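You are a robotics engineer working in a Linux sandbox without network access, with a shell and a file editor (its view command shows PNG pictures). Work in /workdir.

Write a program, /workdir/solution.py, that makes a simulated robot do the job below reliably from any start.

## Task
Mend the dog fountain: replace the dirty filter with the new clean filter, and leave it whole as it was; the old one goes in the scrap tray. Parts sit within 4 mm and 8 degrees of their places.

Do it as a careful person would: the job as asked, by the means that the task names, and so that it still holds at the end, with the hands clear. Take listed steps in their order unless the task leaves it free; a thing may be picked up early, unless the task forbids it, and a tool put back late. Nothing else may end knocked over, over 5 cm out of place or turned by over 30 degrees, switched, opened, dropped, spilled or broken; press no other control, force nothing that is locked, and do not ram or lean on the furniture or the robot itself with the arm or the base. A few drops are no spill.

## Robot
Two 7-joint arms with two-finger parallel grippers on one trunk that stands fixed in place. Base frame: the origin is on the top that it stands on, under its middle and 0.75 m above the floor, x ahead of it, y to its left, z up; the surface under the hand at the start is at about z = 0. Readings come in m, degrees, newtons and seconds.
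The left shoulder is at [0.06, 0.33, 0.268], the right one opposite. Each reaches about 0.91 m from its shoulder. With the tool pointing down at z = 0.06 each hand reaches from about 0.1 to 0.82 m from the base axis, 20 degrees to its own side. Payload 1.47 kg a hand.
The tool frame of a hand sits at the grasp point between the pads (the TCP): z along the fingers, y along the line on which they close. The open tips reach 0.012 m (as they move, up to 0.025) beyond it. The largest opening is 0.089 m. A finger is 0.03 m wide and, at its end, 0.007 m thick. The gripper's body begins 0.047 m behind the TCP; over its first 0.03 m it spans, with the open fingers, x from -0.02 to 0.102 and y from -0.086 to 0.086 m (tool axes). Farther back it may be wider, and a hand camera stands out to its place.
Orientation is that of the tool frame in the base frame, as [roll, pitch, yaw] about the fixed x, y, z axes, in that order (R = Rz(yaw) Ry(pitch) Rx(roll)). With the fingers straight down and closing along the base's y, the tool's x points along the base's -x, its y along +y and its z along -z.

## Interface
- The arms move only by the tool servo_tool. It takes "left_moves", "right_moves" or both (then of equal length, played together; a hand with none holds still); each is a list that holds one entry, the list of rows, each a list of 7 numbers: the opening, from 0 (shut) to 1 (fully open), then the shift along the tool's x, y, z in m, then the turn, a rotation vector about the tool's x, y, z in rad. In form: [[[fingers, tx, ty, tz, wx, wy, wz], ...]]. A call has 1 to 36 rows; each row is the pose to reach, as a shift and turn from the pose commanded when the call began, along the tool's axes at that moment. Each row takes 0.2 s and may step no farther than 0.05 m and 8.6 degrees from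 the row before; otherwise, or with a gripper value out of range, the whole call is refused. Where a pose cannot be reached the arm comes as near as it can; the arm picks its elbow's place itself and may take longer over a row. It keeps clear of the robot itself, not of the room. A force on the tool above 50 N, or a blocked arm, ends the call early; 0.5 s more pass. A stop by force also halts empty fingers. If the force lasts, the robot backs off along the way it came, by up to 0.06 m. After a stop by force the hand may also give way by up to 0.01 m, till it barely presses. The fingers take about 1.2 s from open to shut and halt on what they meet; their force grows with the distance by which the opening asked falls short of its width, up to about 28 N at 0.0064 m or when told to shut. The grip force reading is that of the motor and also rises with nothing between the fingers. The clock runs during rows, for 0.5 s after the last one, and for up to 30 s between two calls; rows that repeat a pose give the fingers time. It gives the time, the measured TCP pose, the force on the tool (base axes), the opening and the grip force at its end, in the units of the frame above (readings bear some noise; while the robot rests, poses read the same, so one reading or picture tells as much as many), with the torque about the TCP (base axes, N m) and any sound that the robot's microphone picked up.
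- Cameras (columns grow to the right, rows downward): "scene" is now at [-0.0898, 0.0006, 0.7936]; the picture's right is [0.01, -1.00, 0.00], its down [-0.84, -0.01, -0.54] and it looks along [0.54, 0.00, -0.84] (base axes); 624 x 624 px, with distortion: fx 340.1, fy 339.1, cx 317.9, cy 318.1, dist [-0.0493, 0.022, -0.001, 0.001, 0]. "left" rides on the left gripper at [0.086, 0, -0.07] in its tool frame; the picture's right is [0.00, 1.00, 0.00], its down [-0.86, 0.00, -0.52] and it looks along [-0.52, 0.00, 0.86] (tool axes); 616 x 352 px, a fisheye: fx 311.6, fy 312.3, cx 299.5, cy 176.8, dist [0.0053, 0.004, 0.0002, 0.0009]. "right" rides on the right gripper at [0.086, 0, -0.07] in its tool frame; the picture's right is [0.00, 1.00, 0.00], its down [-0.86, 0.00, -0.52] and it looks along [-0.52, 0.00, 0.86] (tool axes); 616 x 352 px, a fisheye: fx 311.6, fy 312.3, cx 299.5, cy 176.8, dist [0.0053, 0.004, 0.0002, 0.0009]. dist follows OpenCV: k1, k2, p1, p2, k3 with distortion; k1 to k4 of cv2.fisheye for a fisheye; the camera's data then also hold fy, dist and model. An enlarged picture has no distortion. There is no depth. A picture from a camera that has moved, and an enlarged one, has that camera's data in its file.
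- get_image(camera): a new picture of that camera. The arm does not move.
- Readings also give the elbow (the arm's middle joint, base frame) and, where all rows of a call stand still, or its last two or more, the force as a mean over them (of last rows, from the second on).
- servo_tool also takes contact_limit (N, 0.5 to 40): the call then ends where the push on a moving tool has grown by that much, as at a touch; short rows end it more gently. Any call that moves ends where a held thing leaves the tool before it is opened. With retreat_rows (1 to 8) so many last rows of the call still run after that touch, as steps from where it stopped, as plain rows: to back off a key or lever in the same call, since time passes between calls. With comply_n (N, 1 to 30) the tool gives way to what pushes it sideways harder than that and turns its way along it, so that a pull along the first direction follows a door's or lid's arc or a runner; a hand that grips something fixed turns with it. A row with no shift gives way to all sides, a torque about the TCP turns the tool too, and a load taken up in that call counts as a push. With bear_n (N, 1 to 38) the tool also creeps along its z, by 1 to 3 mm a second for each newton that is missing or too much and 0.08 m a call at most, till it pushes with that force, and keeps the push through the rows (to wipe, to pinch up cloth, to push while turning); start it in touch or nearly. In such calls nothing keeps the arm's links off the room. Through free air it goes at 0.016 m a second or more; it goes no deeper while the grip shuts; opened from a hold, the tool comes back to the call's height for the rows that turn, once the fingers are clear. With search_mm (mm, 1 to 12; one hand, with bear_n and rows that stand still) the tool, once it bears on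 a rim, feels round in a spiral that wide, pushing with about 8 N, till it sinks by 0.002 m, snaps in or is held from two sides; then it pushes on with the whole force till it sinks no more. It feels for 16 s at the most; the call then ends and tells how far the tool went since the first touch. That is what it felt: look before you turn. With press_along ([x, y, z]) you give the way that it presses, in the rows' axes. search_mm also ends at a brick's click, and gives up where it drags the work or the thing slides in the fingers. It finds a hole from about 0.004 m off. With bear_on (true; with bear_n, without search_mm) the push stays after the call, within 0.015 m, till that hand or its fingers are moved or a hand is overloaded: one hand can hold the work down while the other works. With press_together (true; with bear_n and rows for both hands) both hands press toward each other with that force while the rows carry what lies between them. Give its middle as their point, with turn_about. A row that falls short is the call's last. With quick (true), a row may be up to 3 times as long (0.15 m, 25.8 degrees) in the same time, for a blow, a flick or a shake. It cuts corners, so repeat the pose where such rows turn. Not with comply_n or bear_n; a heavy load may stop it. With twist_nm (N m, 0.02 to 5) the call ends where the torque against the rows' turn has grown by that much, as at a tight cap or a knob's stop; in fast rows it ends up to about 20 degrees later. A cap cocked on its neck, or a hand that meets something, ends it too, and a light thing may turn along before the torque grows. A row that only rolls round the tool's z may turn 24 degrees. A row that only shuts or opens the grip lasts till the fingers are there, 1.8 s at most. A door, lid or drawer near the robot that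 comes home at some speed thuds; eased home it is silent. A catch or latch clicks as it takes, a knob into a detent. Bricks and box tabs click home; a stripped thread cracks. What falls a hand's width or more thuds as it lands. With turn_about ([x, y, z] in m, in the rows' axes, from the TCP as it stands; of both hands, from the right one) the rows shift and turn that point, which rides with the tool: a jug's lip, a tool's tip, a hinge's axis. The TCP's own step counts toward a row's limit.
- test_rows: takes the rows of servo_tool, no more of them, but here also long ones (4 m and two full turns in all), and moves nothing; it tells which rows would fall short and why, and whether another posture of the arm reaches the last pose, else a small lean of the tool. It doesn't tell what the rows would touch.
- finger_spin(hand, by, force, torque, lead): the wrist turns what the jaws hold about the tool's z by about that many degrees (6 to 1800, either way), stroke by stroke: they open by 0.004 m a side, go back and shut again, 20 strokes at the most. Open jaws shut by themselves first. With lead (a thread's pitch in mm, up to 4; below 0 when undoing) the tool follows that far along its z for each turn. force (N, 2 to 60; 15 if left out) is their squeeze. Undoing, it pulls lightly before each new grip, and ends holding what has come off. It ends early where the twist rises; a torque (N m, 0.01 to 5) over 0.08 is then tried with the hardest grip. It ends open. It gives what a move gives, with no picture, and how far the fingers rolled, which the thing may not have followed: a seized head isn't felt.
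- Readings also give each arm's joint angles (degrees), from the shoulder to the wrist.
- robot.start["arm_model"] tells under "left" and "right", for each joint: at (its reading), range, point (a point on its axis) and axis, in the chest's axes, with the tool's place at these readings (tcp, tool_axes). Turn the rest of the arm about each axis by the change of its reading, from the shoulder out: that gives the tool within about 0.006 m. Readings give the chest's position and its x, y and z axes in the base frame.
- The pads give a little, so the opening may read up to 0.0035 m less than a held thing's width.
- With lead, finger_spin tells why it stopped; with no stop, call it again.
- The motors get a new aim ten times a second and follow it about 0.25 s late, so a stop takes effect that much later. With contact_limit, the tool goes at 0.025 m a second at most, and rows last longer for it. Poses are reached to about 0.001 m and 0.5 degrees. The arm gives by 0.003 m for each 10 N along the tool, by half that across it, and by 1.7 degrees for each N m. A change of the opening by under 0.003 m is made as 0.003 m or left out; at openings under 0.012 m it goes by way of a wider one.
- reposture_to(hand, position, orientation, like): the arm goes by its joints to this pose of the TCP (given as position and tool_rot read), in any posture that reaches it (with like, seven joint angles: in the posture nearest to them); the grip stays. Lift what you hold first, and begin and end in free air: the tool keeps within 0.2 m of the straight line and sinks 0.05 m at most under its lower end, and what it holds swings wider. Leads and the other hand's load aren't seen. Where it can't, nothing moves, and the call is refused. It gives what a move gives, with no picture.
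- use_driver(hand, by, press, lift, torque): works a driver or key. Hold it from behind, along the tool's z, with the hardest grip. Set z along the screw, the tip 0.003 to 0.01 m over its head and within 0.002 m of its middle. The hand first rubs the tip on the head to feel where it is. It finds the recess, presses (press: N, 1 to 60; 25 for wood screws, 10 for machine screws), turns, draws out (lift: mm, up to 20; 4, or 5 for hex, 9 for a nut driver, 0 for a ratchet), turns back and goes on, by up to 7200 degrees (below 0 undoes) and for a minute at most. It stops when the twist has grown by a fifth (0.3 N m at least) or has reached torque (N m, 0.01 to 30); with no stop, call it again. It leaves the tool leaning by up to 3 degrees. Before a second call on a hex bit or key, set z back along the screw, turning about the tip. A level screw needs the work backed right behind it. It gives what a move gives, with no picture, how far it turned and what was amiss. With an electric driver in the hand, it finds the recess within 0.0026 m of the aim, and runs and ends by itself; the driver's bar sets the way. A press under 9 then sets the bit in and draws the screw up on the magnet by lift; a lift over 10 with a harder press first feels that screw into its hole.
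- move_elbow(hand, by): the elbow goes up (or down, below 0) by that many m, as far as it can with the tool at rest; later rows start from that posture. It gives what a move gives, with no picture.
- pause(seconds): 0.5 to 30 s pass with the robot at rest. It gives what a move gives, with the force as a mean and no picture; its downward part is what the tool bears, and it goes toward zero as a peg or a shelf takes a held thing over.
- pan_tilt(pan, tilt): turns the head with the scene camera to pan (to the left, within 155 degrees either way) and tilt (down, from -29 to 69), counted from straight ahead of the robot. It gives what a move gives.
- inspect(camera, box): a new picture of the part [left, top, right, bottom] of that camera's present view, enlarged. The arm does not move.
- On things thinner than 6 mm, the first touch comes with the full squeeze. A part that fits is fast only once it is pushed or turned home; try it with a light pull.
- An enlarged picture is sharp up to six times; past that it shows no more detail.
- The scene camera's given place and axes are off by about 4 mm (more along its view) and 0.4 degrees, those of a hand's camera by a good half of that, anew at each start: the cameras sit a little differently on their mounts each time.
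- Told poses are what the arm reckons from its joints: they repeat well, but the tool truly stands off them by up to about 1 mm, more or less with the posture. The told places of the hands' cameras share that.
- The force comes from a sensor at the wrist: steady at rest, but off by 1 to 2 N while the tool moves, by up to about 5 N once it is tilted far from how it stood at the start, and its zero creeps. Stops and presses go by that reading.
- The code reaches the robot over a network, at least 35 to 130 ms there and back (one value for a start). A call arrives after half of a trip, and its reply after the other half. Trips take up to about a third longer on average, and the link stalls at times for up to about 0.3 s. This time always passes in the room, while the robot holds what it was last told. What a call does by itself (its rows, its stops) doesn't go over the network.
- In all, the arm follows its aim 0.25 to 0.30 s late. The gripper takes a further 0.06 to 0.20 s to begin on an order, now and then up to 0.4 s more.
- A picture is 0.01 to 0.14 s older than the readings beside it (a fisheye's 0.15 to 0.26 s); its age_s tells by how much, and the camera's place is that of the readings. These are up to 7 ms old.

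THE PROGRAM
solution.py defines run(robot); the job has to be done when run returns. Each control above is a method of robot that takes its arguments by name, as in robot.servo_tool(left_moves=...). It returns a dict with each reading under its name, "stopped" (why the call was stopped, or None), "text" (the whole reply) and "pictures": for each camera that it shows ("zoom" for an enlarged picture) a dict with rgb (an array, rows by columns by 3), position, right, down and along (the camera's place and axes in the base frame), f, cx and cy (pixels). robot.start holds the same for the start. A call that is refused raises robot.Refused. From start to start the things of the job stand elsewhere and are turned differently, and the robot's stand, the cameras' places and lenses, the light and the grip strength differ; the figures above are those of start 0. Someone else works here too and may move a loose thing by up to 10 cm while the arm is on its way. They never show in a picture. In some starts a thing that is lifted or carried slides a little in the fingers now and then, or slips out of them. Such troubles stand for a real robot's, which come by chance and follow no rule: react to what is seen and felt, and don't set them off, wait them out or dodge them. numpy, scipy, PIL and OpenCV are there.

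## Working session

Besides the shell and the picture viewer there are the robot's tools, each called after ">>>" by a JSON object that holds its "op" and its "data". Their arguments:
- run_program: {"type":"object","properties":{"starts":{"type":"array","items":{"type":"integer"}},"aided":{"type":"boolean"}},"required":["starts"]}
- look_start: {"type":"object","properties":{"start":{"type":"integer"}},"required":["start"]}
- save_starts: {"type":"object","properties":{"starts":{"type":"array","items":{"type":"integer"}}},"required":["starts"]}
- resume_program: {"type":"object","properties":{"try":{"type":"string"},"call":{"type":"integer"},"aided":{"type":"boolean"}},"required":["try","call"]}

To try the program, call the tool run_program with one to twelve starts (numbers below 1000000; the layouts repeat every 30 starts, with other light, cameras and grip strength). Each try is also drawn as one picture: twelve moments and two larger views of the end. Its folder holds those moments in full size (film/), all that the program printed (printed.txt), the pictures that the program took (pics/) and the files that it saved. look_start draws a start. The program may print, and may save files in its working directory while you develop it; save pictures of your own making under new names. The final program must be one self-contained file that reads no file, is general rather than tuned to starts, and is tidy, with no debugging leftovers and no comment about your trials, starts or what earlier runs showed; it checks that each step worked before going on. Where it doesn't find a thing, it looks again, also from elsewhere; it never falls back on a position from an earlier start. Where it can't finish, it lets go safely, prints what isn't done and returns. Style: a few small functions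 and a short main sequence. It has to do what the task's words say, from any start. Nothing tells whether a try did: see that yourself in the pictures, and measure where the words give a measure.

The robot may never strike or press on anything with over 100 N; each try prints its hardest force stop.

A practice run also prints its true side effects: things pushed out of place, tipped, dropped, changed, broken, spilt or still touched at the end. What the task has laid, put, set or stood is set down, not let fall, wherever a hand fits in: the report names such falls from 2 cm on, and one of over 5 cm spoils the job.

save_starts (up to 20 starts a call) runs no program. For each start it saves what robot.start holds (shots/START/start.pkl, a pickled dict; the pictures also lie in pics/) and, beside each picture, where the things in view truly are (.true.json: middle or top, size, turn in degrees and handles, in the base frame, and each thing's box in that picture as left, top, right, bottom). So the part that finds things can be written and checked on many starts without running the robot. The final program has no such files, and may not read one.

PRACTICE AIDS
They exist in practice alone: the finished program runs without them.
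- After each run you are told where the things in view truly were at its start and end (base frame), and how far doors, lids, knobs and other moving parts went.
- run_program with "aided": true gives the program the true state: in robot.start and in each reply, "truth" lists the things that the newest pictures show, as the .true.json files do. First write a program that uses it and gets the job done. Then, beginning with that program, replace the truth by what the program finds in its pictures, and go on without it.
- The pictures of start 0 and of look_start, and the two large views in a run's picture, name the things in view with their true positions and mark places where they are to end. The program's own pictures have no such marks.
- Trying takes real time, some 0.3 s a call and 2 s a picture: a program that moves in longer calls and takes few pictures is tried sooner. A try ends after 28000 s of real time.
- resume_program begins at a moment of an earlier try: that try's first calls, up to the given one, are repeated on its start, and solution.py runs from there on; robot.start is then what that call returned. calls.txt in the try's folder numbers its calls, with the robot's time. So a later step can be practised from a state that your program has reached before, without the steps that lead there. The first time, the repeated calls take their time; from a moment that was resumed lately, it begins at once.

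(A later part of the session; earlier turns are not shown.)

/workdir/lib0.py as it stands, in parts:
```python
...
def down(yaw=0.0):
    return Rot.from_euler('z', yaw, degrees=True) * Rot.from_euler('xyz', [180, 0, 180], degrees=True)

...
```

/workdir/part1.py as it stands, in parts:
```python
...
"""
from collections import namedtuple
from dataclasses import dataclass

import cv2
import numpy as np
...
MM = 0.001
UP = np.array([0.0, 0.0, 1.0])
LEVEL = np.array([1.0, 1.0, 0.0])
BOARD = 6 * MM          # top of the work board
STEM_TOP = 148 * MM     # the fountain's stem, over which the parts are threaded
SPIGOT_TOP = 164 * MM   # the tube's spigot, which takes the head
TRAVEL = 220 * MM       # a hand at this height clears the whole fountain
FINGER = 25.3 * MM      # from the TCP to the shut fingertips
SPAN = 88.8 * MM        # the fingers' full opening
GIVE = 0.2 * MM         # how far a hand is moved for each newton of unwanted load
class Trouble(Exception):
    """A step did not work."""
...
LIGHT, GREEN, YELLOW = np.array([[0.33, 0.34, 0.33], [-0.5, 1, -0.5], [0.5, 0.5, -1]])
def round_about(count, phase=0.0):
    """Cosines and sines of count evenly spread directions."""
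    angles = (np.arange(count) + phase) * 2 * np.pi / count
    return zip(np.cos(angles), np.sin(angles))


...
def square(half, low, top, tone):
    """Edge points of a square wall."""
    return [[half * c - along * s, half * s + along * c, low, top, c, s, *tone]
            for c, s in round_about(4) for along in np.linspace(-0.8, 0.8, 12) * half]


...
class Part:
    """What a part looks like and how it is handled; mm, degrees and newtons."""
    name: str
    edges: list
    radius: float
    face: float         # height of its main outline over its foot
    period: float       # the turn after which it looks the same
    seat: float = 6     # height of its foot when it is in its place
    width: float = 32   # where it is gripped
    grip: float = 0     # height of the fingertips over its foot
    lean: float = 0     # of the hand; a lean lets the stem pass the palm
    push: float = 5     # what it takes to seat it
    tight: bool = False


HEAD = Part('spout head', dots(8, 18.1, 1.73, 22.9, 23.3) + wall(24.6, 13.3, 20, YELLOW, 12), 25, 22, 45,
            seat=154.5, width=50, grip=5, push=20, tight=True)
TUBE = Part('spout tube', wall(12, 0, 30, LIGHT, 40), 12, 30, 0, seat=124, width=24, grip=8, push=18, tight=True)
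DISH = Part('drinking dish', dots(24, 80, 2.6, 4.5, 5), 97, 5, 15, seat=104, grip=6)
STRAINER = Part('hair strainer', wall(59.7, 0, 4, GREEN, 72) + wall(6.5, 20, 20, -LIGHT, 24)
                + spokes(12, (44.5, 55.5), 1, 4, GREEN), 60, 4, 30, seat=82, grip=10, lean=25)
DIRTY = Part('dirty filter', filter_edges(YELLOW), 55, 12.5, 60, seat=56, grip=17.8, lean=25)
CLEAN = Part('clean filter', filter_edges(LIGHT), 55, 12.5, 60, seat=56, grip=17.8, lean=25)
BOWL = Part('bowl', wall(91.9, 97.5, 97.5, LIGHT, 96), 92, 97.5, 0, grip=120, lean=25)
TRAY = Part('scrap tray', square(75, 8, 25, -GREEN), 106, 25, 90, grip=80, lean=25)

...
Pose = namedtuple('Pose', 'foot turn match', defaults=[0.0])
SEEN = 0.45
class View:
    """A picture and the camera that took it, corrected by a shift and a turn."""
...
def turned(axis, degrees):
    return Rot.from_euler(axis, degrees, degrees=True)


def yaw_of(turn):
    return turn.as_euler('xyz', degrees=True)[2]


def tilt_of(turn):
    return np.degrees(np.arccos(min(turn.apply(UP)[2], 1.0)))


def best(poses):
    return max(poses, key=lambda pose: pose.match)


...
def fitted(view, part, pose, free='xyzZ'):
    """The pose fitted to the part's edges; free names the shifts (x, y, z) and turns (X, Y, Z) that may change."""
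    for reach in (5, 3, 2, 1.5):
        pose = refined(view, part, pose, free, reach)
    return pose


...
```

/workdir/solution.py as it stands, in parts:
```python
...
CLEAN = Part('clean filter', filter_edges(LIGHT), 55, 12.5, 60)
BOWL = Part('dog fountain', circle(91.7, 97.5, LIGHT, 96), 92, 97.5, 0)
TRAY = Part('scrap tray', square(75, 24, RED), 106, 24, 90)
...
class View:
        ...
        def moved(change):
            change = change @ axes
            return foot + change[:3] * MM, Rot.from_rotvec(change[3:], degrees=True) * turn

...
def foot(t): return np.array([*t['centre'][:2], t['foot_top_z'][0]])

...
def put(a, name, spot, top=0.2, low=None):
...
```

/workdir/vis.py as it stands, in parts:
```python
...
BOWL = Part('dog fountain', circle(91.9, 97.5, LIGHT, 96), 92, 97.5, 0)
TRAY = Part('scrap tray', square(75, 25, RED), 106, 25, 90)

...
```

```bash
cd /workdir && cp part2.py part2_old.py && python - <<'E'
import re
s=open('part1.py').read()
s=s.replace("""from collections import namedtuple
from dataclasses import dataclass
""","""from collections import namedtuple
from contextlib import suppress
from dataclasses import dataclass, replace
""")
s=s.replace("""SPIGOT_TOP = 164 * MM   # the tube's spigot, which takes the head
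TRAVEL = 220 * MM       # a hand at this height clears the whole fountain
""","""TRAVEL = 230 * MM       # a hand at this height clears the whole fountain
""")
s=s.replace("""    seat: float = 6     # height of its foot when it is in its place
    width: float = 32   # where it is gripped
    grip: float = 0     # height of the fingertips over its foot
    lean: float = 0     # of the hand; a lean lets the stem pass the palm
    push: float = 5     # what it takes to seat it
    tight: bool = False
""","""    seat: float = 6     # height of its foot when it is in its place
    width: float = 32   # where it is gripped
    grip: float = 0     # height of the fingertips over its foot
    lean: float = 0     # of the hand; a lean lets the stem pass the palm
    top: float = 0      # for a push fit, the height of the face on which it is pressed home
""")
s=s.replace("seat=154.5, width=50, grip=5, push=20, tight=True)","seat=154.5, width=50, grip=5, top=23)")
s=s.replace("seat=124, width=24, grip=8, push=18, tight=True)","seat=124, width=24, grip=8, top=40)")
s=s.replace("92, 97.5, 0, grip=120, lean=25)","92, 97.5, 0)").replace("106, 25, 90, grip=80, lean=25)","106, 25, 90)")
s=s.replace("""TRAY = Part('scrap tray', square(75, 8, 25, -GREEN), 106, 25, 90)
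""","""TRAY = Part('scrap tray', square(75, 8, 25, -GREEN), 106, 25, 90)

TUBE_LENGTH = (HEAD.seat - TUBE.seat) * MM  # what the tube adds below the head
TRAY_FLOOR = 4 * MM
""")
s=s.replace('''def best(poses):''','''def apart(place, other):
    """The level distance between places."""
    return np.linalg.norm((place - other) * LEVEL, axis=-1)


def best(poses):''')
open('part1.py','w').write(s)
E
cat > part2.py <<'E'


# ------------------------------------------------------------------------------------------------- moving

def attitude(lean=0.0):
    """Fingers down and closing along y, with the hand's camera on the robot's side and raised by lean."""
    return turned('y', 180 + lean)


class Arm:
    """One arm, with its camera and the part that it holds."""

    def __init__(self, robot, side):
        self.robot, self.side, self.outward = robot, side, 1 if side == 'left' else -1
        self.opening, self.zero = SPAN, np.zeros(3)
        self.camera = Pose(np.zeros(3), Rot.identity())  # how the camera is off, in the tool frame
        self.part = self.hold = None                     # the held part, and its pose in the tool frame
        self.read(robot.start)

    def read(self, reply):
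        self.place, angles, self.force, self.width = (
            np.array(reply[f'{self.side}_{name}']) for name in ('position', 'tool_rot', 'wrist_force', 'width'))
        self.turn = turned('xyz', angles)

    def look(self):
        picture = self.robot.get_image(camera=self.side)['pictures'][self.side]
        return View(picture, self.turn.apply(self.camera.foot), self.turn * self.camera.turn * self.turn.inv())

    def play(self, shift, spin=np.zeros(3), gently=False):
        """Shift and spin the tool, in base axes; a gentle move ends at a touch."""
        whole = self.turn.inv().apply([shift, spin]).ravel()
        steps = max(np.linalg.norm(shift) / (0.004 if gently else 0.025), np.degrees(np.linalg.norm(spin)) / 7)
        count = min(int(steps) + 1, 35)
        rows = [[self.opening / SPAN, *(whole * row / count).tolist()] for row in range(1, count + 1)]
        options = {'contact_limit': 5} if gently else {}
        try:
            reply = self.robot.servo_tool(**{self.side + '_moves': [rows + rows[-1:] * (count > 1)]}, **options)
        except self.robot.Refused as refusal:
            raise Trouble(f'the {self.side} arm refused a move: {refusal}')
        self.read(reply)
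        if self.part and ('left the tool' in reply['text'] or abs(self.width / MM - self.part.width) > 5):
            raise Trouble(f'the {self.part.name} is not in the fingers')

    def go(self, place, turn=None, gently=False):
        """Move through what should be free air, and make up for any miss."""
        turn = self.turn if turn is None else turn
        for careful in (gently, True):
            shift, spin = place - self.place, (turn * self.turn.inv()).as_rotvec()
            if np.linalg.norm(shift) > 0.5 * MM or np.linalg.norm(spin) > np.radians(0.4):
                self.play(shift, spin, careful)
        if np.linalg.norm(place - self.place) > 4 * MM:
            raise Trouble(f'the {self.side} hand cannot get to {np.round(place, 2)}')

    def travel(self, place, turn, height=TRAVEL):
        """Rise clear of everything and cross over to above a place."""
        if self.place[2] < TRAVEL - 5 * MM:
            self.go(self.place * LEVEL + UP * TRAVEL)
        self.go(place * LEVEL + UP * height, turn)

    def fingers(self, opening):
        self.opening = opening
        self.play(np.zeros(3))

    def tare(self):
        self.zero = self.force

    def slide(self, height, force):
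        """Move the tool up or down to a height by feel, giving way to side loads; False if it meets the force."""
        way = np.sign(height - self.place[2])
        for step in range(int(abs(height - self.place[2]) / MM + force) + 10):
            left, load = way * (height - self.place[2]), self.force - self.zero
            if left <= 0 or -way * load[2] >= force:
                break
            if step % 6 == 3 and left > 12 * MM and np.linalg.norm(load) < 3:
                self.play(way * UP * (left - 8 * MM), gently=True)
            else:
                self.play((load - np.clip(load, -0.5, 0.5)) * LEVEL * GIVE + way * UP * MM)
        return left <= 0

    def ease(self):
        """Give way until the hand bears next to nothing."""
        for _ in range(6):
            if np.linalg.norm(self.force - self.zero) > 2.5:
                self.play((self.force - self.zero) * GIVE * [1, 1, 1.6])

    def holds(self, part, pose):
        back = self.turn.inv()
        self.part, self.hold = part, Pose(back.apply(pose.foot - self.place), back * pose.turn)

    def held(self):
        """The pose of the held part."""
        return Pose(self.place + self.turn.apply(self.hold.foot), self.turn * self.hold.turn)

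    def check_hold(self):
        """See how the part now sits in the fingers, which hide too much of the tube for that; gives the view."""
        view = self.look()
        if self.part is not TUBE:
            pose = in_fingers(view, self.part, self.held())
            if pose.match > SEEN:
                self.holds(self.part, pose)
        return view

    def aim(self, foot, turn):
        """The tool's place and rotation that give the held part this pose."""
        tool_turn = turn * self.hold.turn.inv()
        return foot - tool_turn.apply(self.hold.foot), tool_turn

    def slide_foot(self, height, force):
        return self.slide(self.place[2] + height - self.held().foot[2], force)

    def let_go(self):
        """Open the fingers and rise clear."""
        self.ease()
        self.part = None
        self.fingers(min(self.width + 20 * MM, SPAN))
        self.go(self.place + UP * 50 * MM)


# ------------------------------------------------------------------------------------------------ the job

class Bench:
    """The two arms, and what is known of the things on the board."""

    def __init__(self, robot):
        self.robot, self.left, self.right = robot, Arm(robot, 'left'), Arm(robot, 'right')
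        self.axis = np.array([0.36, 0.0, 0.0])  # of the fountain; until that is found, straight ahead
        self.where = {}                         # the last known pose of each thing
        self.home = {}                          # the pose that each part had in the fountain

    def other(self, arm):
        return self.right if arm is self.left else self.left

    def rest(self, arm):
        """Take a hand out of the way, to its own side of the fountain."""
        arm.opening = SPAN
        arm.travel(self.axis + [0.04, 0.3 * arm.outward, 0.0], attitude(25), 0.27)

    # Finding things.

    def survey(self):
        """Find the fountain, the clean filter and the tray, and calibrate the hand cameras."""
        views = [View(picture) for picture in self.robot.start['pictures'].values()]
        for part, height, aside in ((HEAD, HEAD.seat * MM, 0.0), (CLEAN, BOARD, 0.3), (TRAY, BOARD, -0.3)):
            guess = Pose(self.axis + [0.0, aside, height], Rot.identity(), SEEN)
            self.where[part] = best([guess] + [locate(view, part, guess.foot, 0.25, 'xyZ') for view in views])
        self.rest(self.right)
        self.axis = self.find(self.left, HEAD).foot * LEVEL
        for arm, part in ((self.left, CLEAN), (self.right, TRAY)):
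            self.calibrate(arm)
            self.find(arm, part)
            self.rest(arm)
        for part in (TUBE, DISH, STRAINER, DIRTY):
            self.where[part] = Pose(self.axis + UP * part.seat * MM, Rot.identity())

    def calibrate(self, arm):
        """Correct a hand's camera so that the dish is level, at its height, and in one place from two sides."""
        rows, wanted = [], []
        for yaw in (75 * arm.outward, 0):
            arm.travel(self.axis, turned('z', yaw) * attitude(25), 0.25)
            view = arm.look()
            dish = best(locate(view, DISH, self.axis + UP * (DISH.seat + off) * MM, 0.12) for off in range(-10, 11, 5))
            dish = fitted(view, DISH, dish, 'xyzXYZ')
            if dish.match < SEEN:
                raise Trouble('the drinking dish is not to be seen')
            tilt = Rot.from_rotvec(np.cross(dish.turn.apply(UP), UP))
            rows.append(np.c_[arm.turn.as_matrix(), -np.eye(3)[:, :2]])
            wanted.append(UP * DISH.seat * MM - view.eye - tilt.apply(dish.foot - view.eye))
        found = np.linalg.lstsq(np.vstack(rows), np.hstack(wanted), rcond=None)[0]
        arm.camera = Pose(found[:3], arm.turn.inv() * tilt * arm.turn)
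        self.axis = np.r_[found[3:], 0.0]

    def stem(self, view, part):
        """Where the stem is: where the part sat on it, unless the view shows that the fountain has moved."""
        for base in (DISH, BOWL):
            pose = locate(view, base, self.axis + UP * base.seat * MM, 0.12)
            if pose.match > SEEN and abs(pose.foot[2] - base.seat * MM) < 3 * MM:
                self.axis = pose.foot * LEVEL
                break
        known = self.home[part].foot * LEVEL
        return known if apart(known, self.axis) < 2.5 * MM else self.axis

    def in_fountain(self, part):
        return apart(self.where[part].foot, self.axis) < 5 * MM

    def sight(self, view, part, span, places=()):
        """Look for a part within span of some places or its last known one; notes and gives its pose if it shows."""
        last = self.where[part]
        if part is TUBE and self.in_fountain(TUBE):  # white on steel: the dish under it shows better
            pose = Pose(self.stem(view, HEAD) + UP * TUBE.seat * MM, last.turn, 1.0)
        else:
            pose = best(locate(view, part, place, span) for place in places or [last.foot])
            tilted = fitted(view, part, pose, 'xyzXYZ')
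            if part is not TUBE and tilt_of(tilted.turn) > 3 and tilted.match > pose.match + 0.1:
                pose = tilted
        if pose.match < (0.7 if part is TUBE else SEEN):
            return None
        twist = yaw_of(pose.turn) - yaw_of(last.turn)
        twist = part.period * round(twist / part.period) if part.period else twist
        self.where[part] = pose._replace(turn=pose.turn * turned('z', -twist))
        return self.where[part]

    def find(self, arm, part):
        """Look for a part from above its last known place, and then all over the hand's side, at any height."""
        last = self.where[part].foot
        middles = [last] + [self.axis + [0.04, aside * arm.outward, 0.0] for aside in (0.18, 0.0, 0.36)]
        heights = np.arange(BOARD, part.seat * MM + 0.06, 0.008)
        looks = [(last, last[2] + np.array([0, -5, 5]) * MM, 0.12)] + [(middle, heights, 0.2) for middle in middles]
        for middle, heights, span in looks:
            with suppress(Trouble):
                arm.travel(middle, attitude(25), 0.27)
            if self.sight(arm.look(), part, span, [middle * LEVEL + UP * height for height in heights]):
                return self.where[part]
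        raise Trouble(f'the {part.name} is not to be seen')

    def free_spot(self, arm, part):
        """The place on the hand's side of the fountain that is in easy reach and has the most room for a part."""
        far = 0.21 - max(part.radius, 0.05)
        spots = self.axis + np.mgrid[-far:far:0.005, 0.16:0.4:0.005, 0:1].reshape(3, -1).T * [1, arm.outward, 0]
        spots += [0.03, 0.0, BOARD]
        room = np.min([apart(spots, pose.foot) - thing.radius for thing, pose in self.where.items() if thing is not part]
                      + [apart(spots, self.axis) - DISH.radius], axis=0) - part.radius
        reach = apart(spots, np.array([0.06, 0.33 * arm.outward, 0.0]))
        unfit = (reach < (0.21 if part.lean else 0.275)) | (apart(spots, self.axis) < 0.2)
        return spots[np.argmax(np.minimum(room, 0.06) - 0.05 * apart(spots, self.axis) - unfit)]

    # Handling parts.

    def grip(self, part):
        """The tool's place and rotation for gripping a part, such that in the fountain the fingers close along y."""
        pose = self.where[part]
        turn = pose.turn * turned('z', -yaw_of(self.home.get(part, pose).turn)) * attitude(part.lean)
        aside = 4 * MM if part.lean else 0.0
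        return pose.foot + pose.turn.apply(UP) * part.grip * MM + turn.apply([aside, 0, -FINGER]), turn

    def steady(self, arm):
        """Hold the fountain down, with shut fingers on the side of the dish."""
        turn = turned('x', -45 * arm.outward) * attitude()
        beside = self.axis + [0.0, 0.2 * arm.outward, 0.15]
        arm.opening = 0.0
        arm.travel(beside, turn)
        arm.go(beside, gently=True)
        arm.go(self.axis + [0.0, 0.088 * arm.outward, 0.14], gently=True)
        arm.tare()
        if arm.slide(0.115, 13):
            raise Trouble('the fountain cannot be held down')

    def take(self, arm, part):
        """Grip a part, watching it all the way down."""
        self.find(arm, part)
        if part.top and self.in_fountain(part):
            self.steady(self.other(arm))
        arm.opening = (part.width + 20) * MM
        place, turn = self.grip(part)
        arm.travel(place, turn, max(TRAVEL, place[2] + 70 * MM))
        for height, leeway in ((70, 15), (30, 5), (0, 4)):
            before, (place, turn) = self.where[part], self.grip(part)
            arm.go(place + UP * height * MM, turn, gently=True)
            pose = self.sight(arm.look(), part, 0.03)
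            if not pose or np.linalg.norm(pose.foot - before.foot) > leeway * MM:
                raise Trouble(f'the {part.name} has moved')
        arm.go(*self.grip(part), gently=True)
        self.home.setdefault(part, pose)
        arm.tare()
        arm.fingers(0.0)
        arm.holds(part, pose)

    def lift(self, arm):
        """Draw the held part off the stem, or up from the board."""
        part = arm.part
        clear = STEM_TOP + 8 * MM + TUBE_LENGTH * (part is HEAD)
        if not arm.slide_foot(min(clear, arm.held().foot[2] + 0.11), 32 if self.other(arm).opening == 0 else 14):
            raise Trouble(f'the {part.name} does not come off')

    def set_down(self, arm, spot):
        """Set the held part down on a level place; the head may have the tube under it."""
        part, turn = arm.part, turned('z', yaw_of(arm.held().turn))
        levels = [spot[2] + TUBE_LENGTH] * (part is HEAD) + [spot[2]]
        arm.travel(*arm.aim(spot, turn))
        arm.check_hold()
        arm.go(*arm.aim(spot * LEVEL + UP * (levels[0] + 40 * MM), turn), gently=True)
        arm.check_hold()
        arm.go(*arm.aim(spot * LEVEL + UP * (levels[0] + 12 * MM), turn), gently=True)
        arm.tare()
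        level = next((level for level in levels if not arm.slide_foot(level - 4 * MM, 4)), None)
        if level is None or arm.held().foot[2] > level + 8 * MM:
            raise Trouble(f'the {part.name} finds no level place')
        self.where[part] = Pose(spot * LEVEL + UP * level, turn)
        arm.let_go()
        return self.sight(arm.look(), part, 0.05) or self.find(arm, part)

    def park(self, arm):
        """Set the held part aside on the board."""
        spot = self.free_spot(arm, arm.part)
        mark = replace(arm.part)
        self.where[mark] = Pose(spot, Rot.identity())  # stays if the spot turns out to be taken
        self.set_down(arm, spot)
        del self.where[mark]

    def scrap(self, arm):
        """Lay the held filter in the middle of the tray."""
        beside = self.where[TRAY].foot - [0.0, 0.16 * arm.outward, 0.0]
        arm.travel(beside, arm.turn, 0.27)
        tray = self.sight(arm.look(), TRAY, 0.12) or self.where[TRAY]
        pose = self.set_down(arm, tray.foot * LEVEL + UP * (BOARD + TRAY_FLOOR))
        if apart(pose.foot, self.find(arm, TRAY).foot) > 25 * MM or tilt_of(pose.turn) > 5:
            raise Trouble('the dirty filter does not lie in the tray')

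    def thread(self, arm):
        """Thread the held part on the stem and lower it to its seat, feeling round if it does not enter."""
        part, turn = arm.part, turned('z', yaw_of(self.home[arm.part].turn))
        mouth, push = STEM_TOP + TUBE_LENGTH * (part is HEAD), 24 if part.top else 6
        arm.travel(*arm.aim(self.axis, turn))
        stem = self.stem(arm.check_hold(), part)
        arm.go(*arm.aim(stem + UP * (mouth + 12 * MM), turn), gently=True)
        for x, y in [(0, 0), *round_about(6)]:
            arm.check_hold()
            arm.go(*arm.aim(stem + [1.8 * MM * x, 1.8 * MM * y, mouth + 3 * MM], turn), gently=True)
            arm.tare()
            if arm.slide_foot(mouth - 4 * MM, 7) and arm.slide_foot((part.seat + 6.5) * MM, push):
                arm.slide_foot((part.seat - 4) * MM, push)
                return stem
            self.lift(arm)
        raise Trouble(f'the {part.name} does not go on the stem')

    def press(self, arm, part, stem):
        """Press a push fit home with shut fingertips."""
        home = (part.seat + part.top) * MM + FINGER
        arm.fingers(0.0)
        arm.go(stem + UP * (home + 10 * MM), attitude(), gently=True)
        arm.tare()
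        arm.slide(home - 5 * MM, 38)
        miss = arm.place[2] - home
        arm.let_go()
        arm.fingers(SPAN)
        if abs(miss) > 3 * MM:
            raise Trouble(f'the {part.name} does not go home')

    def fit(self, arm):
        """Put the held part in its place in the fountain."""
        part = arm.part
        stem = self.thread(arm)
        seat = stem + UP * part.seat * MM
        self.where[part] = Pose(seat, self.home[part].turn)
        arm.let_go()
        if part.top:
            self.press(arm, part, stem)
        pose = self.sight(arm.look(), part, 0.03) or self.find(arm, part)
        if apart(pose.foot, seat) > 3.5 * MM or abs(pose.foot[2] - seat[2]) > 2 * MM or tilt_of(pose.turn) > 4:
            raise Trouble(f'the {part.name} does not sit in its place')

    def free_hand(self, arm):
        """After a mishap, lay aside what the hand holds, or at least lower it until it is borne, and let go."""
        if arm.part:
            self.where[arm.part] = arm.held()
            with suppress(Trouble):
                self.lift(arm)
                self.park(arm)
        with suppress(Trouble):
            if arm.part:
                arm.slide_foot(-4 * MM, 4)
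        with suppress(Trouble):
            arm.let_go()
            self.rest(arm)

    def move(self, arm, part, put):
        """Take a part and put it in its next place, starting over after a mishap."""
        for _ in range(4):
            try:
                self.rest(self.other(arm))
                self.take(arm, part)
                self.lift(arm)
                return put(arm)
            except Trouble as trouble:
                last = trouble
                self.free_hand(arm)
        raise last


def run(robot):
    bench = Bench(robot)
    left, right = bench.left, bench.right
    undone = ['taking the fountain apart', 'scrapping the dirty filter', 'fitting the clean filter',
              'putting the fountain together']
    try:
        bench.survey()
        bench.move(left, HEAD, bench.park)
        tube_stayed = bench.where[HEAD].foot[2] < BOARD + TUBE_LENGTH / 2
        stack = [(left, TUBE)] * int(tube_stayed) + [(right, DISH), (right, STRAINER)]
        for arm, part in stack:
            bench.move(arm, part, bench.park)
        del undone[0]
        bench.move(right, DIRTY, bench.scrap)
        del undone[0]
        bench.home[CLEAN] = Pose(bench.home[HEAD].foot, bench.home[DIRTY].turn)
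        bench.where[CLEAN] = Pose(bench.where[CLEAN].foot, bench.home[DIRTY].turn)
        bench.move(left, CLEAN, bench.fit)
        del undone[0]
        for arm, part in stack[::-1] + [(left, HEAD)]:
            bench.move(arm, part, bench.fit)
    except Trouble as trouble:
        print(f'Stopped because {trouble}. Not done: {", ".join(undone)}.')
    for arm in (left, right):
        with suppress(Trouble):
            bench.rest(arm)
E
cat > debug.py <<'E'


# ---- development only
import pickle, time, traceback
np.set_printoptions(linewidth=200, suppress=True, precision=1)
_LOG, _ST = [], dict(truth={}, t=0, n=0, pic=None)
def _p(*a): print(f"[{_ST['n']} {_ST['t']:.0f}s]", *a)
def _err(part, pose):
    t = _ST['truth'].get('dog fountain' if part is BOWL else part.name)
    if not t or not pose: return ''
    c = pose.foot + pose.turn.apply(UP) * t['size'][2] / 2
    return f"err {(c - t['centre']) * 1000} tt {t['tilt']}"
def _fmt(pose): return 'None' if not pose else f"{pose.foot * 1000} yaw {yaw_of(pose.turn):.0f} tilt {tilt_of(pose.turn):.1f} m {pose.match:.2f}"
class _Spy:
    def __init__(s, robot): s.r, s.start, s.Refused = robot, robot.start, robot.Refused
    def __getattr__(s, name):
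        def call(**kw):
            r = getattr(s.r, name)(**kw); _ST['n'] += 1; _ST['t'] = r.get('time', _ST['t'])
            if name == 'get_image':
                _ST['truth'] = {t['name']: t for t in r.get('truth', [])}
                _LOG.append(dict(tag=f"{_ST['n']}", side=kw['camera'], pic=r['pictures'][kw['camera']], truth=_ST['truth']))
            else:
                h = 'left' if 'left_moves' in kw else 'right'
                notes = [x[:150] for x in r['text'].split('\n') if 'heard' in x or 'reach' in x or 'left the' in x]
                if r['stopped']: notes.append(r['stopped'][:110])
                _TR.write(f"{_ST['n']} {_ST['t']:.1f} {h[0]} {np.array(r[h + '_position']) * 1000} {r[h + '_tool_rot']} F {r[h + '_wrist_force']} w {r[h + '_width']} {'G' if kw.get('contact_limit') else ''} {notes or ''}\n")
                if notes: _p('  !', h[0], np.array(r[h + '_position']) * 1000, notes)
            return r
        return call
def _wrap(cls, name, before=None, after=None):
    f = getattr(cls, name)
    def g(*a, **k):
        if before: before(*a, **k)
        r = f(*a, **k)
        if after: after(r, *a, **k)
        return r
    setattr(cls, name, g)
_in_fingers, _locate = in_fingers, locate
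def in_fingers(view, part, pose):
    r = _in_fingers(view, part, pose)
    _p('  hold', part.name, f"#{len(_LOG) - 1}", 'moved', (r.foot - pose.foot) * 1000, f"{np.degrees((r.turn * pose.turn.inv()).magnitude()):.1f}deg", f"m {r.match:.2f}", _err(part, r)); return r
def locate(view, part, near, span, free='xyzZ'):
    r = _locate(view, part, near, span, free); _ST.setdefault('loc', []).append((part, r)); return r
def _sight(r, s, view, part, span, places=()):
    b = max((p for q, p in _ST['loc']), key=lambda p: p.match); _ST['loc'] = []
    _p('  sight', part.name, f"#{len(_LOG) - 1}", _fmt(r) if r else 'NONE ' + _fmt(b), _err(part, r))
def _stem(r, s, view, part):
    _p('  stem', f"#{len(_LOG) - 1}", r[:2] * 1000, 'axis', s.axis[:2] * 1000, [(q.name[:4], round(p.match, 2), round(p.foot[2] * 1000, 1)) for q, p in _ST['loc']], _ST['truth'].get('dog fountain', {}).get('centre'))
def _clear(*a, **k): _ST['loc'] = []
_wrap(Bench, 'sight', _clear, _sight); _wrap(Bench, 'stem', _clear, _stem)
_wrap(Bench, 'move', lambda s, arm, part, put: _p('MOVE', arm.side, part.name, put.__name__))
_wrap(Bench, 'calibrate', None, lambda r, s, arm: _p('camera', arm.side, arm.camera.foot * 1000, arm.camera.turn.as_rotvec(degrees=True) * 10, 'axis', s.axis * 1000))
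_wrap(Bench, 'free_spot', None, lambda r, s, arm, part: _p('  spot', r * 1000))
_wrap(Arm, 'slide', None, lambda r, s, h, f: _p('  slide', s.side[0], round(h * 1000, 1), f, r, s.place * 1000, 'load', s.force - s.zero, 'foot', s.part and round(s.held().foot[2] * 1000, 1)))
Trouble.__init__ = lambda s, m: (_p('TROUBLE', m), Exception.__init__(s, m))[1]
_run = run
def run(robot):
    global _TR
    import sys
    _TR = open('trace.txt', 'w'); out, sys.stdout = sys.stdout, open('debug.txt', 'w')
    try: _run(_Spy(robot))
    except Exception: traceback.print_exc(file=sys.stdout)
    finally:
        sys.stdout.close(); sys.stdout = out; _TR.close(); pickle.dump(_LOG, open('log.pkl', 'wb'))
        lines = open('debug.txt').read().split('\n')
        print('\n'.join([l[:160] for l in lines if 'TROUBLE' in l or not l.startswith('[')][-12:]), f"end {_ST['n']} calls {_ST['t']:.0f}s")
E
cat > build.sh <<'E'
#!/bin/bash
cd /workdir
cat part1.py part2.py > main.py
if [ "$1" = debug ]; then cat main.py debug.py > solution.py; else cp main.py solution.py; fi
python -c "import solution" && wc -l solution.py
E
chmod +x build.sh; ./build.sh debug
python - <<'E'
import sys; sys.path.insert(0,'/workdir')
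from main import *
import pickle, json, glob
for s in range(30):
    st=pickle.load(open(f'shots/{s}/start.pkl','rb'))
    T={}
    for fn in glob.glob(f'shots/{s}/pics/*.true.json'):
        for t in json.load(open(fn))['things']: T[t['name']]=t
    T['scrap tray']={'centre':np.array(T['drinking dish']['centre'])+[0.1,-0.36,0]}
    views=[View(p) for p in st['pictures'].values()]; axis=np.array([0.36,0,0]); row=[]
    for part, height, aside in ((HEAD, HEAD.seat * MM, 0.0), (CLEAN, BOARD, 0.3), (TRAY, BOARD, -0.3)):
        guess = Pose(axis + [0.0, aside, height], Rot.identity(), SEEN)
        ps=[locate(view, part, guess.foot, 0.25, 'xyZ') for view in views]
        row.append(' '.join(f"{apart(p.foot,np.array(T[part.name]['centre']))*1000:3.0f}/{p.match:.2f}" for p in ps))
    print(s,' | '.join(row))
E
```

```text
705 solution.py
0  10/0.98   3/1.00   3/0.92 |  16/0.68   3/0.81   2/0.67 |  10/1.00   2/1.00   7/0.98
1   3/0.86   3/1.00   1/1.00 |   4/0.67   3/0.71   3/0.68 |   3/1.00   2/1.00   1/0.85
2  12/1.00   5/1.00   5/0.93 |  20/0.81  10/0.67   3/0.76 |  11/1.00   6/1.00   4/0.48
3   8/1.00   1/1.00   1/0.97 |  11/0.71   2/0.72   2/0.68 |   9/1.00   4/0.94   1/1.00
4   2/0.97   6/1.00   1/1.00 |   1/0.64   7/0.74   2/0.80 |   2/1.00   6/1.00   2/0.71
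5   3/0.88   3/1.00   3/0.95 |   6/0.64   4/0.67   6/0.82 |   5/1.00   2/1.00   8/0.65
6   6/0.98   5/1.00   2/1.00 |   5/0.70   6/0.86   4/0.64 |   6/1.00   5/1.00   3/0.56
7   3/0.93   2/1.00   4/1.00 |   1/0.65   1/0.81   6/0.72 |   6/1.00   2/1.00   7/0.77
8   5/1.00   0/1.00   1/0.98 |   4/0.73   2/0.72   4/0.67 |   6/1.00   1/1.00   3/1.00
9   5/1.00   2/0.98   2/1.00 |   4/0.77   2/0.78   2/0.74 |   5/1.00   4/1.00   2/1.00
10   6/0.90 343/0.37   4/0.92 |   9/0.70   4/0.69   2/0.76 |   8/1.00   3/0.75   8/0.65
11   6/0.97   4/1.00   6/0.92 |   5/0.63   7/0.78   3/0.75 |   6/1.00   5/0.88  12/0.71
12   2/0.98   3/1.00   6/0.95 |   6/0.71   4/0.72   3/0.70 |   3/1.00   1/1.00   9/0.98
13  14/0.93   2/1.00   1/1.00 |  20/0.68   2/0.82   1/0.69 |  15/1.00   3/1.00   2/1.00
14   6/0.95   1/1.00   5/0.85 |   6/0.76   3/0.70   4/0.59 |   7/0.98   5/1.00  10/0.83
15   2/0.92   5/0.80   4/1.00 |   2/0.69   8/0.67   4/0.73 |   3/1.00   1/0.58   5/1.00
16   4/1.00   1/1.00   3/1.00 |   3/0.68   1/0.64   5/0.70 |   7/1.00   4/1.00   4/0.85
17   2/1.00   2/1.00   2/0.98 |   4/0.80   4/0.76   2/0.81 |   5/1.00   4/1.00   2/0.83
18   2/0.95   4/1.00   3/1.00 |   5/0.67   6/0.67   2/0.61 |   3/1.00   4/1.00   5/1.00
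19   4/1.00   4/1.00   2/1.00 |   8/0.79   5/0.76   1/0.79 |   4/1.00   2/1.00   2/0.90
20   8/0.95   6/1.00   4/0.98 |  15/0.74  12/0.80   2/0.78 |   9/1.00   2/1.00   7/0.67
21   9/0.93 333/0.44   2/1.00 |   8/0.66   8/0.90   1/0.74 |  12/1.00   2/0.65   4/0.98
22   3/1.00   1/1.00   0/1.00 |   5/0.61   1/0.70   3/0.73 |   4/1.00   2/1.00   2/1.00
23   3/0.98   2/1.00   5/0.92 |   3/0.72   3/0.75   1/0.71 |   3/1.00   3/1.00  10/0.83
24   3/1.00   6/0.97   1/0.98 |   2/0.75  10/0.79   4/0.70 |   4/1.00   4/0.60   2/1.00
25   7/1.00   3/1.00   4/1.00 |   9/0.68   5/0.76   2/0.83 |  12/1.00   4/0.85   5/0.96
26   5/0.97   3/1.00   1/0.98 |   8/0.64   5/0.77   2/0.77 |   6/1.00   3/1.00   4/0.75
27  11/1.00   1/0.97   1/1.00 |  13/0.79   8/0.86   0/0.73 |  13/1.00   2/1.00   1/1.00
28  10/1.00   0/1.00   1/1.00 |  14/0.70   1/0.74   3/0.70 |  10/1.00   2/1.00   1/1.00
29   8/0.98   3/1.00   3/1.00 |  10/0.68   3/0.79   4/0.80 |  10/1.00   8/0.96   3/0.60
```

>>> {"op": "run_program", "data": {"starts": [1,6], "aided": true}}

```text
start 1: the program ran to its end; ended at 97 s after 75 calls; force stops 0; side effects: fountain head is still touched; fountain dish is still touched; picture: runs/015_start1/film.png
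truly, at the start (base frame, m): clean filter middle [0.413, 0.394, 0.019], turned -54.0 degrees; drinking dish middle [0.336, 0.0, 0.114], turned -90.0 degrees; spout tube middle [0.336, 0.0, 0.144], turned -90.0 degrees; spout head middle [0.336, 0.0, 0.166], turned -90.0 degrees; fountain scrap top [0.436, -0.36, 0.01], turned -90.0 degrees; dog fountain middle [0.336, 0.0, 0.077], turned -90.0 degrees; grey work board middle [0.366, 0.0, 0.003], turned -90.0 degrees; scrap tray middle [0.436, -0.36, 0.019], turned -90.0 degrees
truly, at the end (base frame, m): clean filter middle [0.413, 0.394, 0.019], turned -54.0 degrees; drinking dish middle [0.337, 0.0, 0.114], turned -90.0 degrees; spout tube middle [0.336, 0.0, 0.176], turned -90.0 degrees; spout head middle [0.337, 0.0, 0.198], turned -90.0 degrees; dog fountain middle [0.336, 0.0, 0.077], turned -90.0 degrees; grey work board middle [0.366, 0.0, 0.003], turned -90.0 degrees; scrap tray middle [0.436, -0.36, 0.019], turned -90.0 degrees; yellow t-shirt middle [0.692, -0.009, 0.032], its own corners (two of the hem, then the upper outer ends) [[0.771, -0.005, 0.001], [0.699, -0.013, 0.001], [0.643, 0.089, 0.001], [0.747, -0.086, 0.001]], the middle of its top edge [0.608, 0.013, 0.005], 21% lying open
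    spot = self.free_spot(arm, arm.part)
  File "solution.py", line 673, in g
    r = f(*a, **k)
  File "solution.py", line 453, in free_spot
    spots = self.axis + np.mgrid[-far:far:0.005, 0.16:0.4:0.005, 0:1].reshape(3, -1).T * [1, arm.outward, 0]
                        ~~~~~~~~^^^^^^^^^^^^^^^^^^^^^^^^^^^^^^^^^^^^^
    nn = _nx.indices(size, typ)
    res = empty((N,) + dimensions, dtype=dtype)
ValueError: negative dimensions are not allowed
 end 75 calls 97s

start 6: the program ran to its end; ended at 98 s after 76 calls; force stops 0; side effects: fountain dish is still touched; fountain head is still touched; picture: runs/015_start6/film.png
truly, at the start (base frame, m): clean filter middle [0.373, 0.256, 0.019], turned -88.0 degrees; drinking dish middle [0.336, 0.0, 0.114], turned -90.0 degrees; spout tube middle [0.336, 0.0, 0.144], turned -90.0 degrees; spout head middle [0.336, 0.0, 0.166], turned -90.0 degrees; fountain scrap top [0.436, -0.36, 0.01], turned -90.0 degrees; dog fountain middle [0.336, 0.0, 0.077], turned -90.0 degrees; grey work board middle [0.366, 0.0, 0.003], turned -90.0 degrees
truly, at the end (base frame, m): clean filter middle [0.373, 0.256, 0.019], turned -88.0 degrees; drinking dish middle [0.337, 0.0, 0.114], turned -90.0 degrees; spout tube middle [0.336, 0.0, 0.144], turned -90.0 degrees; spout head middle [0.337, 0.0, 0.199], turned -90.0 degrees; dog fountain middle [0.336, 0.0, 0.077], turned -90.0 degrees; grey work board middle [0.366, 0.0, 0.003], turned -90.0 degrees; scrap tray middle [0.436, -0.36, 0.019], turned -90.0 degrees; yellow t-shirt middle [0.692, -0.009, 0.032], its own corners (two of the hem, then the upper outer ends) [[0.771, -0.005, 0.001], [0.699, -0.013, 0.001], [0.643, 0.089, 0.001], [0.747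, -0.086, 0.001]], the middle of its top edge [0.608, 0.013, 0.005], 21% lying open
    spot = self.free_spot(arm, arm.part)
  File "solution.py", line 673, in g
    r = f(*a, **k)
  File "solution.py", line 453, in free_spot
    spots = self.axis + np.mgrid[-far:far:0.005, 0.16:0.4:0.005, 0:1].reshape(3, -1).T * [1, arm.outward, 0]
                        ~~~~~~~~^^^^^^^^^^^^^^^^^^^^^^^^^^^^^^^^^^^^^
    nn = _nx.indices(size, typ)
    res = empty((N,) + dimensions, dtype=dtype)
ValueError: negative dimensions are not allowed
 end 76 calls 98s
```

```bash
cd /workdir && cat runs/015_start6/debug.txt | head -40; sed -n 20,76p runs/015_start6/trace.txt | cut -c1-150
python - <<'E'
s=open('part2.py').read()
s=s.replace("far = 0.21 - max(part.radius, 0.05)","far = (210 - max(part.radius, 50)) * MM")
s=s.replace("""        room = np.min([apart(spots, pose.foot) - thing.radius for thing, pose in self.where.items() if thing is not part]
                      + [apart(spots, self.axis) - DISH.radius], axis=0) - part.radius
""","""        taken = [(pose.foot, thing.radius) for thing, pose in self.where.items() if thing is not part]
        room = np.min([apart(spots, foot) - (radius + part.radius) * MM
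                       for foot, radius in taken + [(self.axis, DISH.radius)]], axis=0)
""")
open('part2.py','w').write(s)
E
./build.sh debug
```

```text
[4 8s]   sight spout head #0 [335.   -1.  152.4] yaw 0 tilt 0.0 m 1.00 err [-1.  -1.  -2.1] tt 0
[10 17s] camera left [ 0.2  1.8 -1.3] [-0.9 -2.1 -0.4] axis [335.4   1.    0. ]
[12 20s]   sight clean filter #3 [372.9 256.5   6.5] yaw -28 tilt 0.0 m 0.96 err [-0.1  0.5  0.5] tt 0
[19 30s] camera right [-2.2 -0.3  2.4] [-0.8 -3.  -0.4] axis [335.2  -0.2   0. ]
[22 36s]   sight scrap tray #6 [ 434.4 -359.     6.9] yaw 0 tilt 0.0 m 1.00 err [-1.6  1.   0.4] tt 0
[24 38s] MOVE left spout head park
[29 44s]   sight spout head #7 [336.3   1.2 154.3] yaw 0 tilt 0.0 m 1.00 err [ 0.3  1.2 -0.2] tt 0
[38 64s]   ! r [335.7 -88.4 127.9] ['stopped in row 5 (right hand): the force on the tool changed by as much as was asked; the commanded pose now l']
[43 68s]   slide r 115.0 13 False [335.7 -88.4 127.8] load [-2.9 -1.4 14.5] foot None
[45 69s]   sight spout head #8 [335.3   1.8 154.1] yaw -0 tilt 0.0 m 1.00 err [-0.7  1.8 -0.4] tt 0
[47 72s]   sight spout head #9 [335.5   1.4 154.4] yaw -0 tilt 0.0 m 1.00 err [-0.5  1.4 -0.1] tt 0
[50 76s]   sight spout head #10 [335.4   1.3 154.1] yaw -0 tilt 0.0 m 0.88 err [-0.6  1.3 -0.4] tt 0
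[62 87s]   ! l [335.9  -0.8 194.2] ['heard: pop']
[76 98s]   slide l 217.7 32 True [336.1   0.1 218.1] load [ 0.2 -0.1 -0.2] foot 186.9
Traceback (most recent call last):
  File "solution.py", line 700, in run
    try: _run(_Spy(robot))
         ~~~~^^^^^^^^^^^^^
  File "solution.py", line 621, in run
    bench.move(left, HEAD, bench.park)
    ~~~~~~~~~~^^^^^^^^^^^^^^^^^^^^^^^^
  File "solution.py", line 673, in g
    r = f(*a, **k)
  File "solution.py", line 607, in move
    return put(arm)
  File "solution.py", line 528, in park
    spot = self.free_spot(arm, arm.part)
  File "solution.py", line 673, in g
    r = f(*a, **k)
  File "solution.py", line 453, in free_spot
    spots = self.axis + np.mgrid[-far:far:0.005, 0.16:0.4:0.005, 0:1].reshape(3, -1).T * [1, arm.outward, 0]
                        ~~~~~~~~^^^^^^^^^^^^^^^^^^^^^^^^^^^^^^^^^^^^^
ValueError: negative dimensions are not allowed
27 43.2 l [334.8  -1.6 270.6] [-179.8, -25.0, 179.8] F [1.1, 0.8, -1.1] w 0.0888  
28 44.0 l [334.8  -0.3 270. ] [179.7, -24.9, 180.0] F [1.2, 0.8, -0.9] w 0.0888 G 
30 46.7 r [ 334.5 -199.9  229.7] [135.2, -0.1, -179.9] F [-0.2, -0.4, -0.2] w 0.0  
31 47.5 r [ 334.7 -200.1  229.6] [134.7, 0.0, -179.9] F [-0.2, -0.4, -0.2] w 0.0 G 
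32 52.3 r [ 335.7 -200.3  150.5] [134.7, 0.0, -179.9] F [-0.2, -0.3, -0.1] w 0.0 G 
33 53.1 r [ 335.8 -200.3  149.6] [134.7, 0.0, -179.9] F [-0.2, -0.2, -0.1] w 0.0 G 
34 59.7 r [335.1 -88.2 139.9] [134.7, -0.1, -179.9] F [-0.2, -0.4, -0.2] w 0.0 G 
35 60.6 r [335.1 -88.1 138.9] [134.7, -0.1, -179.9] F [-0.2, -0.3, -0.1] w 0.0  
36 61.4 r [335.1 -88.3 137.7] [134.7, -0.1, -179.9] F [-0.4, -0.4, -0.3] w 0.0  
37 62.1 r [335.1 -88.3 137.7] [134.7, -0.1, -179.9] F [-0.3, -0.3, -0.2] w 0.0  
38 63.6 r [335.7 -88.4 127.9] [134.7, -0.1, -179.9] F [-0.5, -0.3, 0.9] w 0.0 G ['stopped in row 5 (right hand): the force on the tool changed by as m
39 64.5 r [335.7 -88.4 127.9] [134.7, 0.0, -179.9] F [-1.1, -0.5, 3.3] w 0.0  
40 65.3 r [335.7 -88.4 127.8] [134.6, 0.0, -179.9] F [-1.9, -0.8, 6.2] w 0.0  
41 66.1 r [335.7 -88.4 127.8] [134.6, 0.0, -179.9] F [-2.9, -1.2, 9.2] w 0.0  
42 66.9 r [335.7 -88.4 127.8] [134.5, 0.1, -179.9] F [-2.2, -1.4, 11.1] w 0.0  
43 67.7 r [335.7 -88.4 127.8] [134.5, 0.2, -179.9] F [-3.1, -1.8, 14.3] w 0.0  
44 69.3 l [336.3   1.3 254.9] [-179.8, 0.2, -179.8] F [0.2, 0.4, 0.4] w 0.07  
46 72.4 l [335.4   1.6 214.1] [180.0, 0.1, 179.8] F [0.2, 0.3, 0.1] w 0.07 G 
48 75.0 l [335.    1.8 185.1] [-180.0, -0.4, 179.7] F [0.4, 0.2, 0.3] w 0.07 G 
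49 75.8 l [335.3   1.5 184.3] [-179.9, 0.1, -179.7] F [0.2, 0.3, 0.4] w 0.07 G 
51 78.0 l [335.6  -0.2 185.3] [-180.0, 0.3, -179.9] F [-0.3, -2.2, 2.3] w 0.0502  
52 78.8 l [335.6  -0.1 185.3] [-179.9, 0.3, -179.9] F [0.7, -3.6, 0.3] w 0.0502  
53 79.5 l [335.6  -0.2 185.3] [-180.0, 0.3, -179.8] F [1.0, -2.4, -1.1] w 0.0502  
54 80.3 l [335.6  -0.1 185.3] [-180.0, 0.3, -179.8] F [1.8, -3.5, -3.5] w 0.0502  
55 81.2 l [335.8  -0.3 185.3] [179.8, 0.2, -179.8] F [-0.1, -0.4, -5.7] w 0.0502  
56 82.0 l [335.6  -0.3 185.3] [179.8, 0.3, -179.8] F [1.2, 0.6, -11.1] w 0.0502  
57 82.7 l [335.7  -0.4 185.4] [179.7, 0.2, -179.8] F [0.5, 1.1, -13.0] w 0.0502  
58 83.5 l [335.7  -0.3 185.4] [179.7, 0.2, -179.9] F [1.1, 0.3, -15.6] w 0.0502  
59 84.3 l [335.4  -0.2 185.9] [179.8, 0.2, -179.9] F [1.2, -0.4, -16.3] w 0.0502  
60 85.1 l [335.6  -0.2 186.9] [179.8, 0.2, -179.9] F [1.6, -0.4, -16.3] w 0.0502  
61 85.9 l [335.6  -0.1 187.7] [179.8, 0.2, -179.9] F [1.5, -0.3, -16.7] w 0.0502  
62 86.7 l [335.9  -0.8 194.2] [179.9, 0.2, -179.9] F [-3.3, 7.3, -1.5] w 0.0502  ['heard: pop']
63 87.5 l [336.2  -0.3 196.3] [180.0, 0.3, -179.9] F [0.0, 0.1, 0.2] w 0.0502  
64 88.3 l [336.    0.2 197.1] [179.9, 0.3, -179.9] F [0.5, 0.1, 0.1] w 0.0502  
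65 89.1 l [335.7   0.3 198.7] [179.9, 0.3, -179.9] F [0.5, 0.3, 0.1] w 0.0502  
66 89.9 l [336.1   0.3 199.3] [179.9, 0.3, -179.9] F [0.4, 0.1, 0.1] w 0.0502  
67 91.3 l [336.2   0.1 209.9] [179.9, 0.3, -179.8] F [0.3, 0.0, 0.1] w 0.0502 G 
68 92.1 l [336.1   0.1 210.9] [179.9, 0.3, -179.9] F [0.4, 0.1, -0.1] w 0.0502  
69 92.9 l [336.4  -0.1 211.9] [179.9, 0.3, -179.9] F [0.1, 0.2, 0.3] w 0.0502  
70 93.7 l [336.3   0.1 213. ] [179.9, 0.3, -179.9] F [0.3, 0.1, 0.1] w 0.0502  
71 94.5 l [336.2   0.  214.2] [179.9, 0.3, -179.9] F [0.2, 0.2, 0.1] w 0.0502  
72 95.2 l [336.   -0.1 214.9] [179.9, 0.3, -179.9] F [0.3, 0.1, -0.1] w 0.0502  
73 96.0 l [336.1  -0.1 214.9] [179.9, 0.3, -179.9] F [0.5, 0.2, -0.1] w 0.0502  
74 96.8 l [336.1   0.  216.2] [179.9, 0.3, -179.8] F [0.2, 0.1, -0.1] w 0.0502  
75 97.6 l [336.3   0.2 216.9] [179.9, 0.3, -179.9] F [0.2, 0.1, 0.1] w 0.0502  
76 98.4 l [336.1   0.1 218.1] [179.9, 0.3, -179.9] F [0.4, 0.2, 0.2] w 0.0502  
706 solution.py
```

>>> {"op": "run_program", "data": {"starts": [1,6], "aided": true}}

```text
start 1: the program ran to its end; ended at 713 s after 632 calls; force stops 0; side effects: none; picture: runs/016_start1/film.png
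truly, at the start (base frame, m): clean filter middle [0.413, 0.394, 0.019], turned -54.0 degrees; drinking dish middle [0.336, 0.0, 0.114], turned -90.0 degrees; spout tube middle [0.336, 0.0, 0.144], turned -90.0 degrees; spout head middle [0.336, 0.0, 0.166], turned -90.0 degrees; fountain scrap top [0.436, -0.36, 0.01], turned -90.0 degrees; dog fountain middle [0.336, 0.0, 0.077], turned -90.0 degrees; grey work board middle [0.366, 0.0, 0.003], turned -90.0 degrees; scrap tray middle [0.436, -0.36, 0.019], turned -90.0 degrees
truly, at the end (base frame, m): drinking dish middle [0.336, -0.001, 0.114], turned -89.0 degrees; spout tube middle [0.337, -0.001, 0.144], turned -90.0 degrees; spout head middle [0.337, -0.001, 0.166], turned -90.0 degrees; dirty filter middle [0.436, -0.36, 0.023], turned -89.0 degrees; fountain scrap top [0.436, -0.36, 0.01], turned -90.0 degrees; scrap tray middle [0.436, -0.36, 0.019], turned -90.0 degrees; dog fountain middle [0.337, -0.001, 0.077], turned -90.0 degrees; grey work board middle [0.366, 0.0, 0.003], turned -90.0 degrees; folded purple t-shirt middle [0.715, 0.345, 0.031], turned 91.0 degrees; dog fountain leaflet middle [0.755, -0.341, 0.133], turned -95.0 degrees; folded green t-shirt middle [0.705, 0.34, 0.01], turned 89.0 degrees
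 end 632 calls 713s

start 6: the program ran to its end; ended at 1078 s after 988 calls; force stops 2, the hardest at 50 N; side effects: none; picture: runs/016_start6/film.png
truly, at the start (base frame, m): clean filter middle [0.373, 0.256, 0.019], turned -88.0 degrees; drinking dish middle [0.336, 0.0, 0.114], turned -90.0 degrees; spout tube middle [0.336, 0.0, 0.144], turned -90.0 degrees; spout head middle [0.336, 0.0, 0.166], turned -90.0 degrees; fountain scrap top [0.436, -0.36, 0.01], turned -90.0 degrees; dog fountain middle [0.336, 0.0, 0.077], turned -90.0 degrees; grey work board middle [0.366, 0.0, 0.003], turned -90.0 degrees
truly, at the end (base frame, m): drinking dish middle [0.337, -0.001, 0.114], turned -120.0 degrees; spout tube middle [0.337, 0.0, 0.144], turned -94.0 degrees; spout head middle [0.337, 0.0, 0.166], turned -90.0 degrees; dirty filter middle [0.436, -0.361, 0.023], turned -90.0 degrees; fountain scrap top [0.436, -0.36, 0.01], turned -90.0 degrees; scrap tray middle [0.436, -0.36, 0.019], turned -90.0 degrees; dog fountain middle [0.337, 0.0, 0.077], turned -90.0 degrees; grey work board middle [0.366, 0.0, 0.003], turned -90.0 degrees; dog fountain leaflet middle [0.75, -0.357, 0.133], turned -92.0 degrees; folded purple t-shirt middle [0.715, 0.345, 0.031], turned 91.0 degrees; folded green t-shirt middle [0.705, 0.34, 0.01], turned 89.0 degrees
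[388 472s] TROUBLE the clean filter has moved
 end 988 calls 1078s
```

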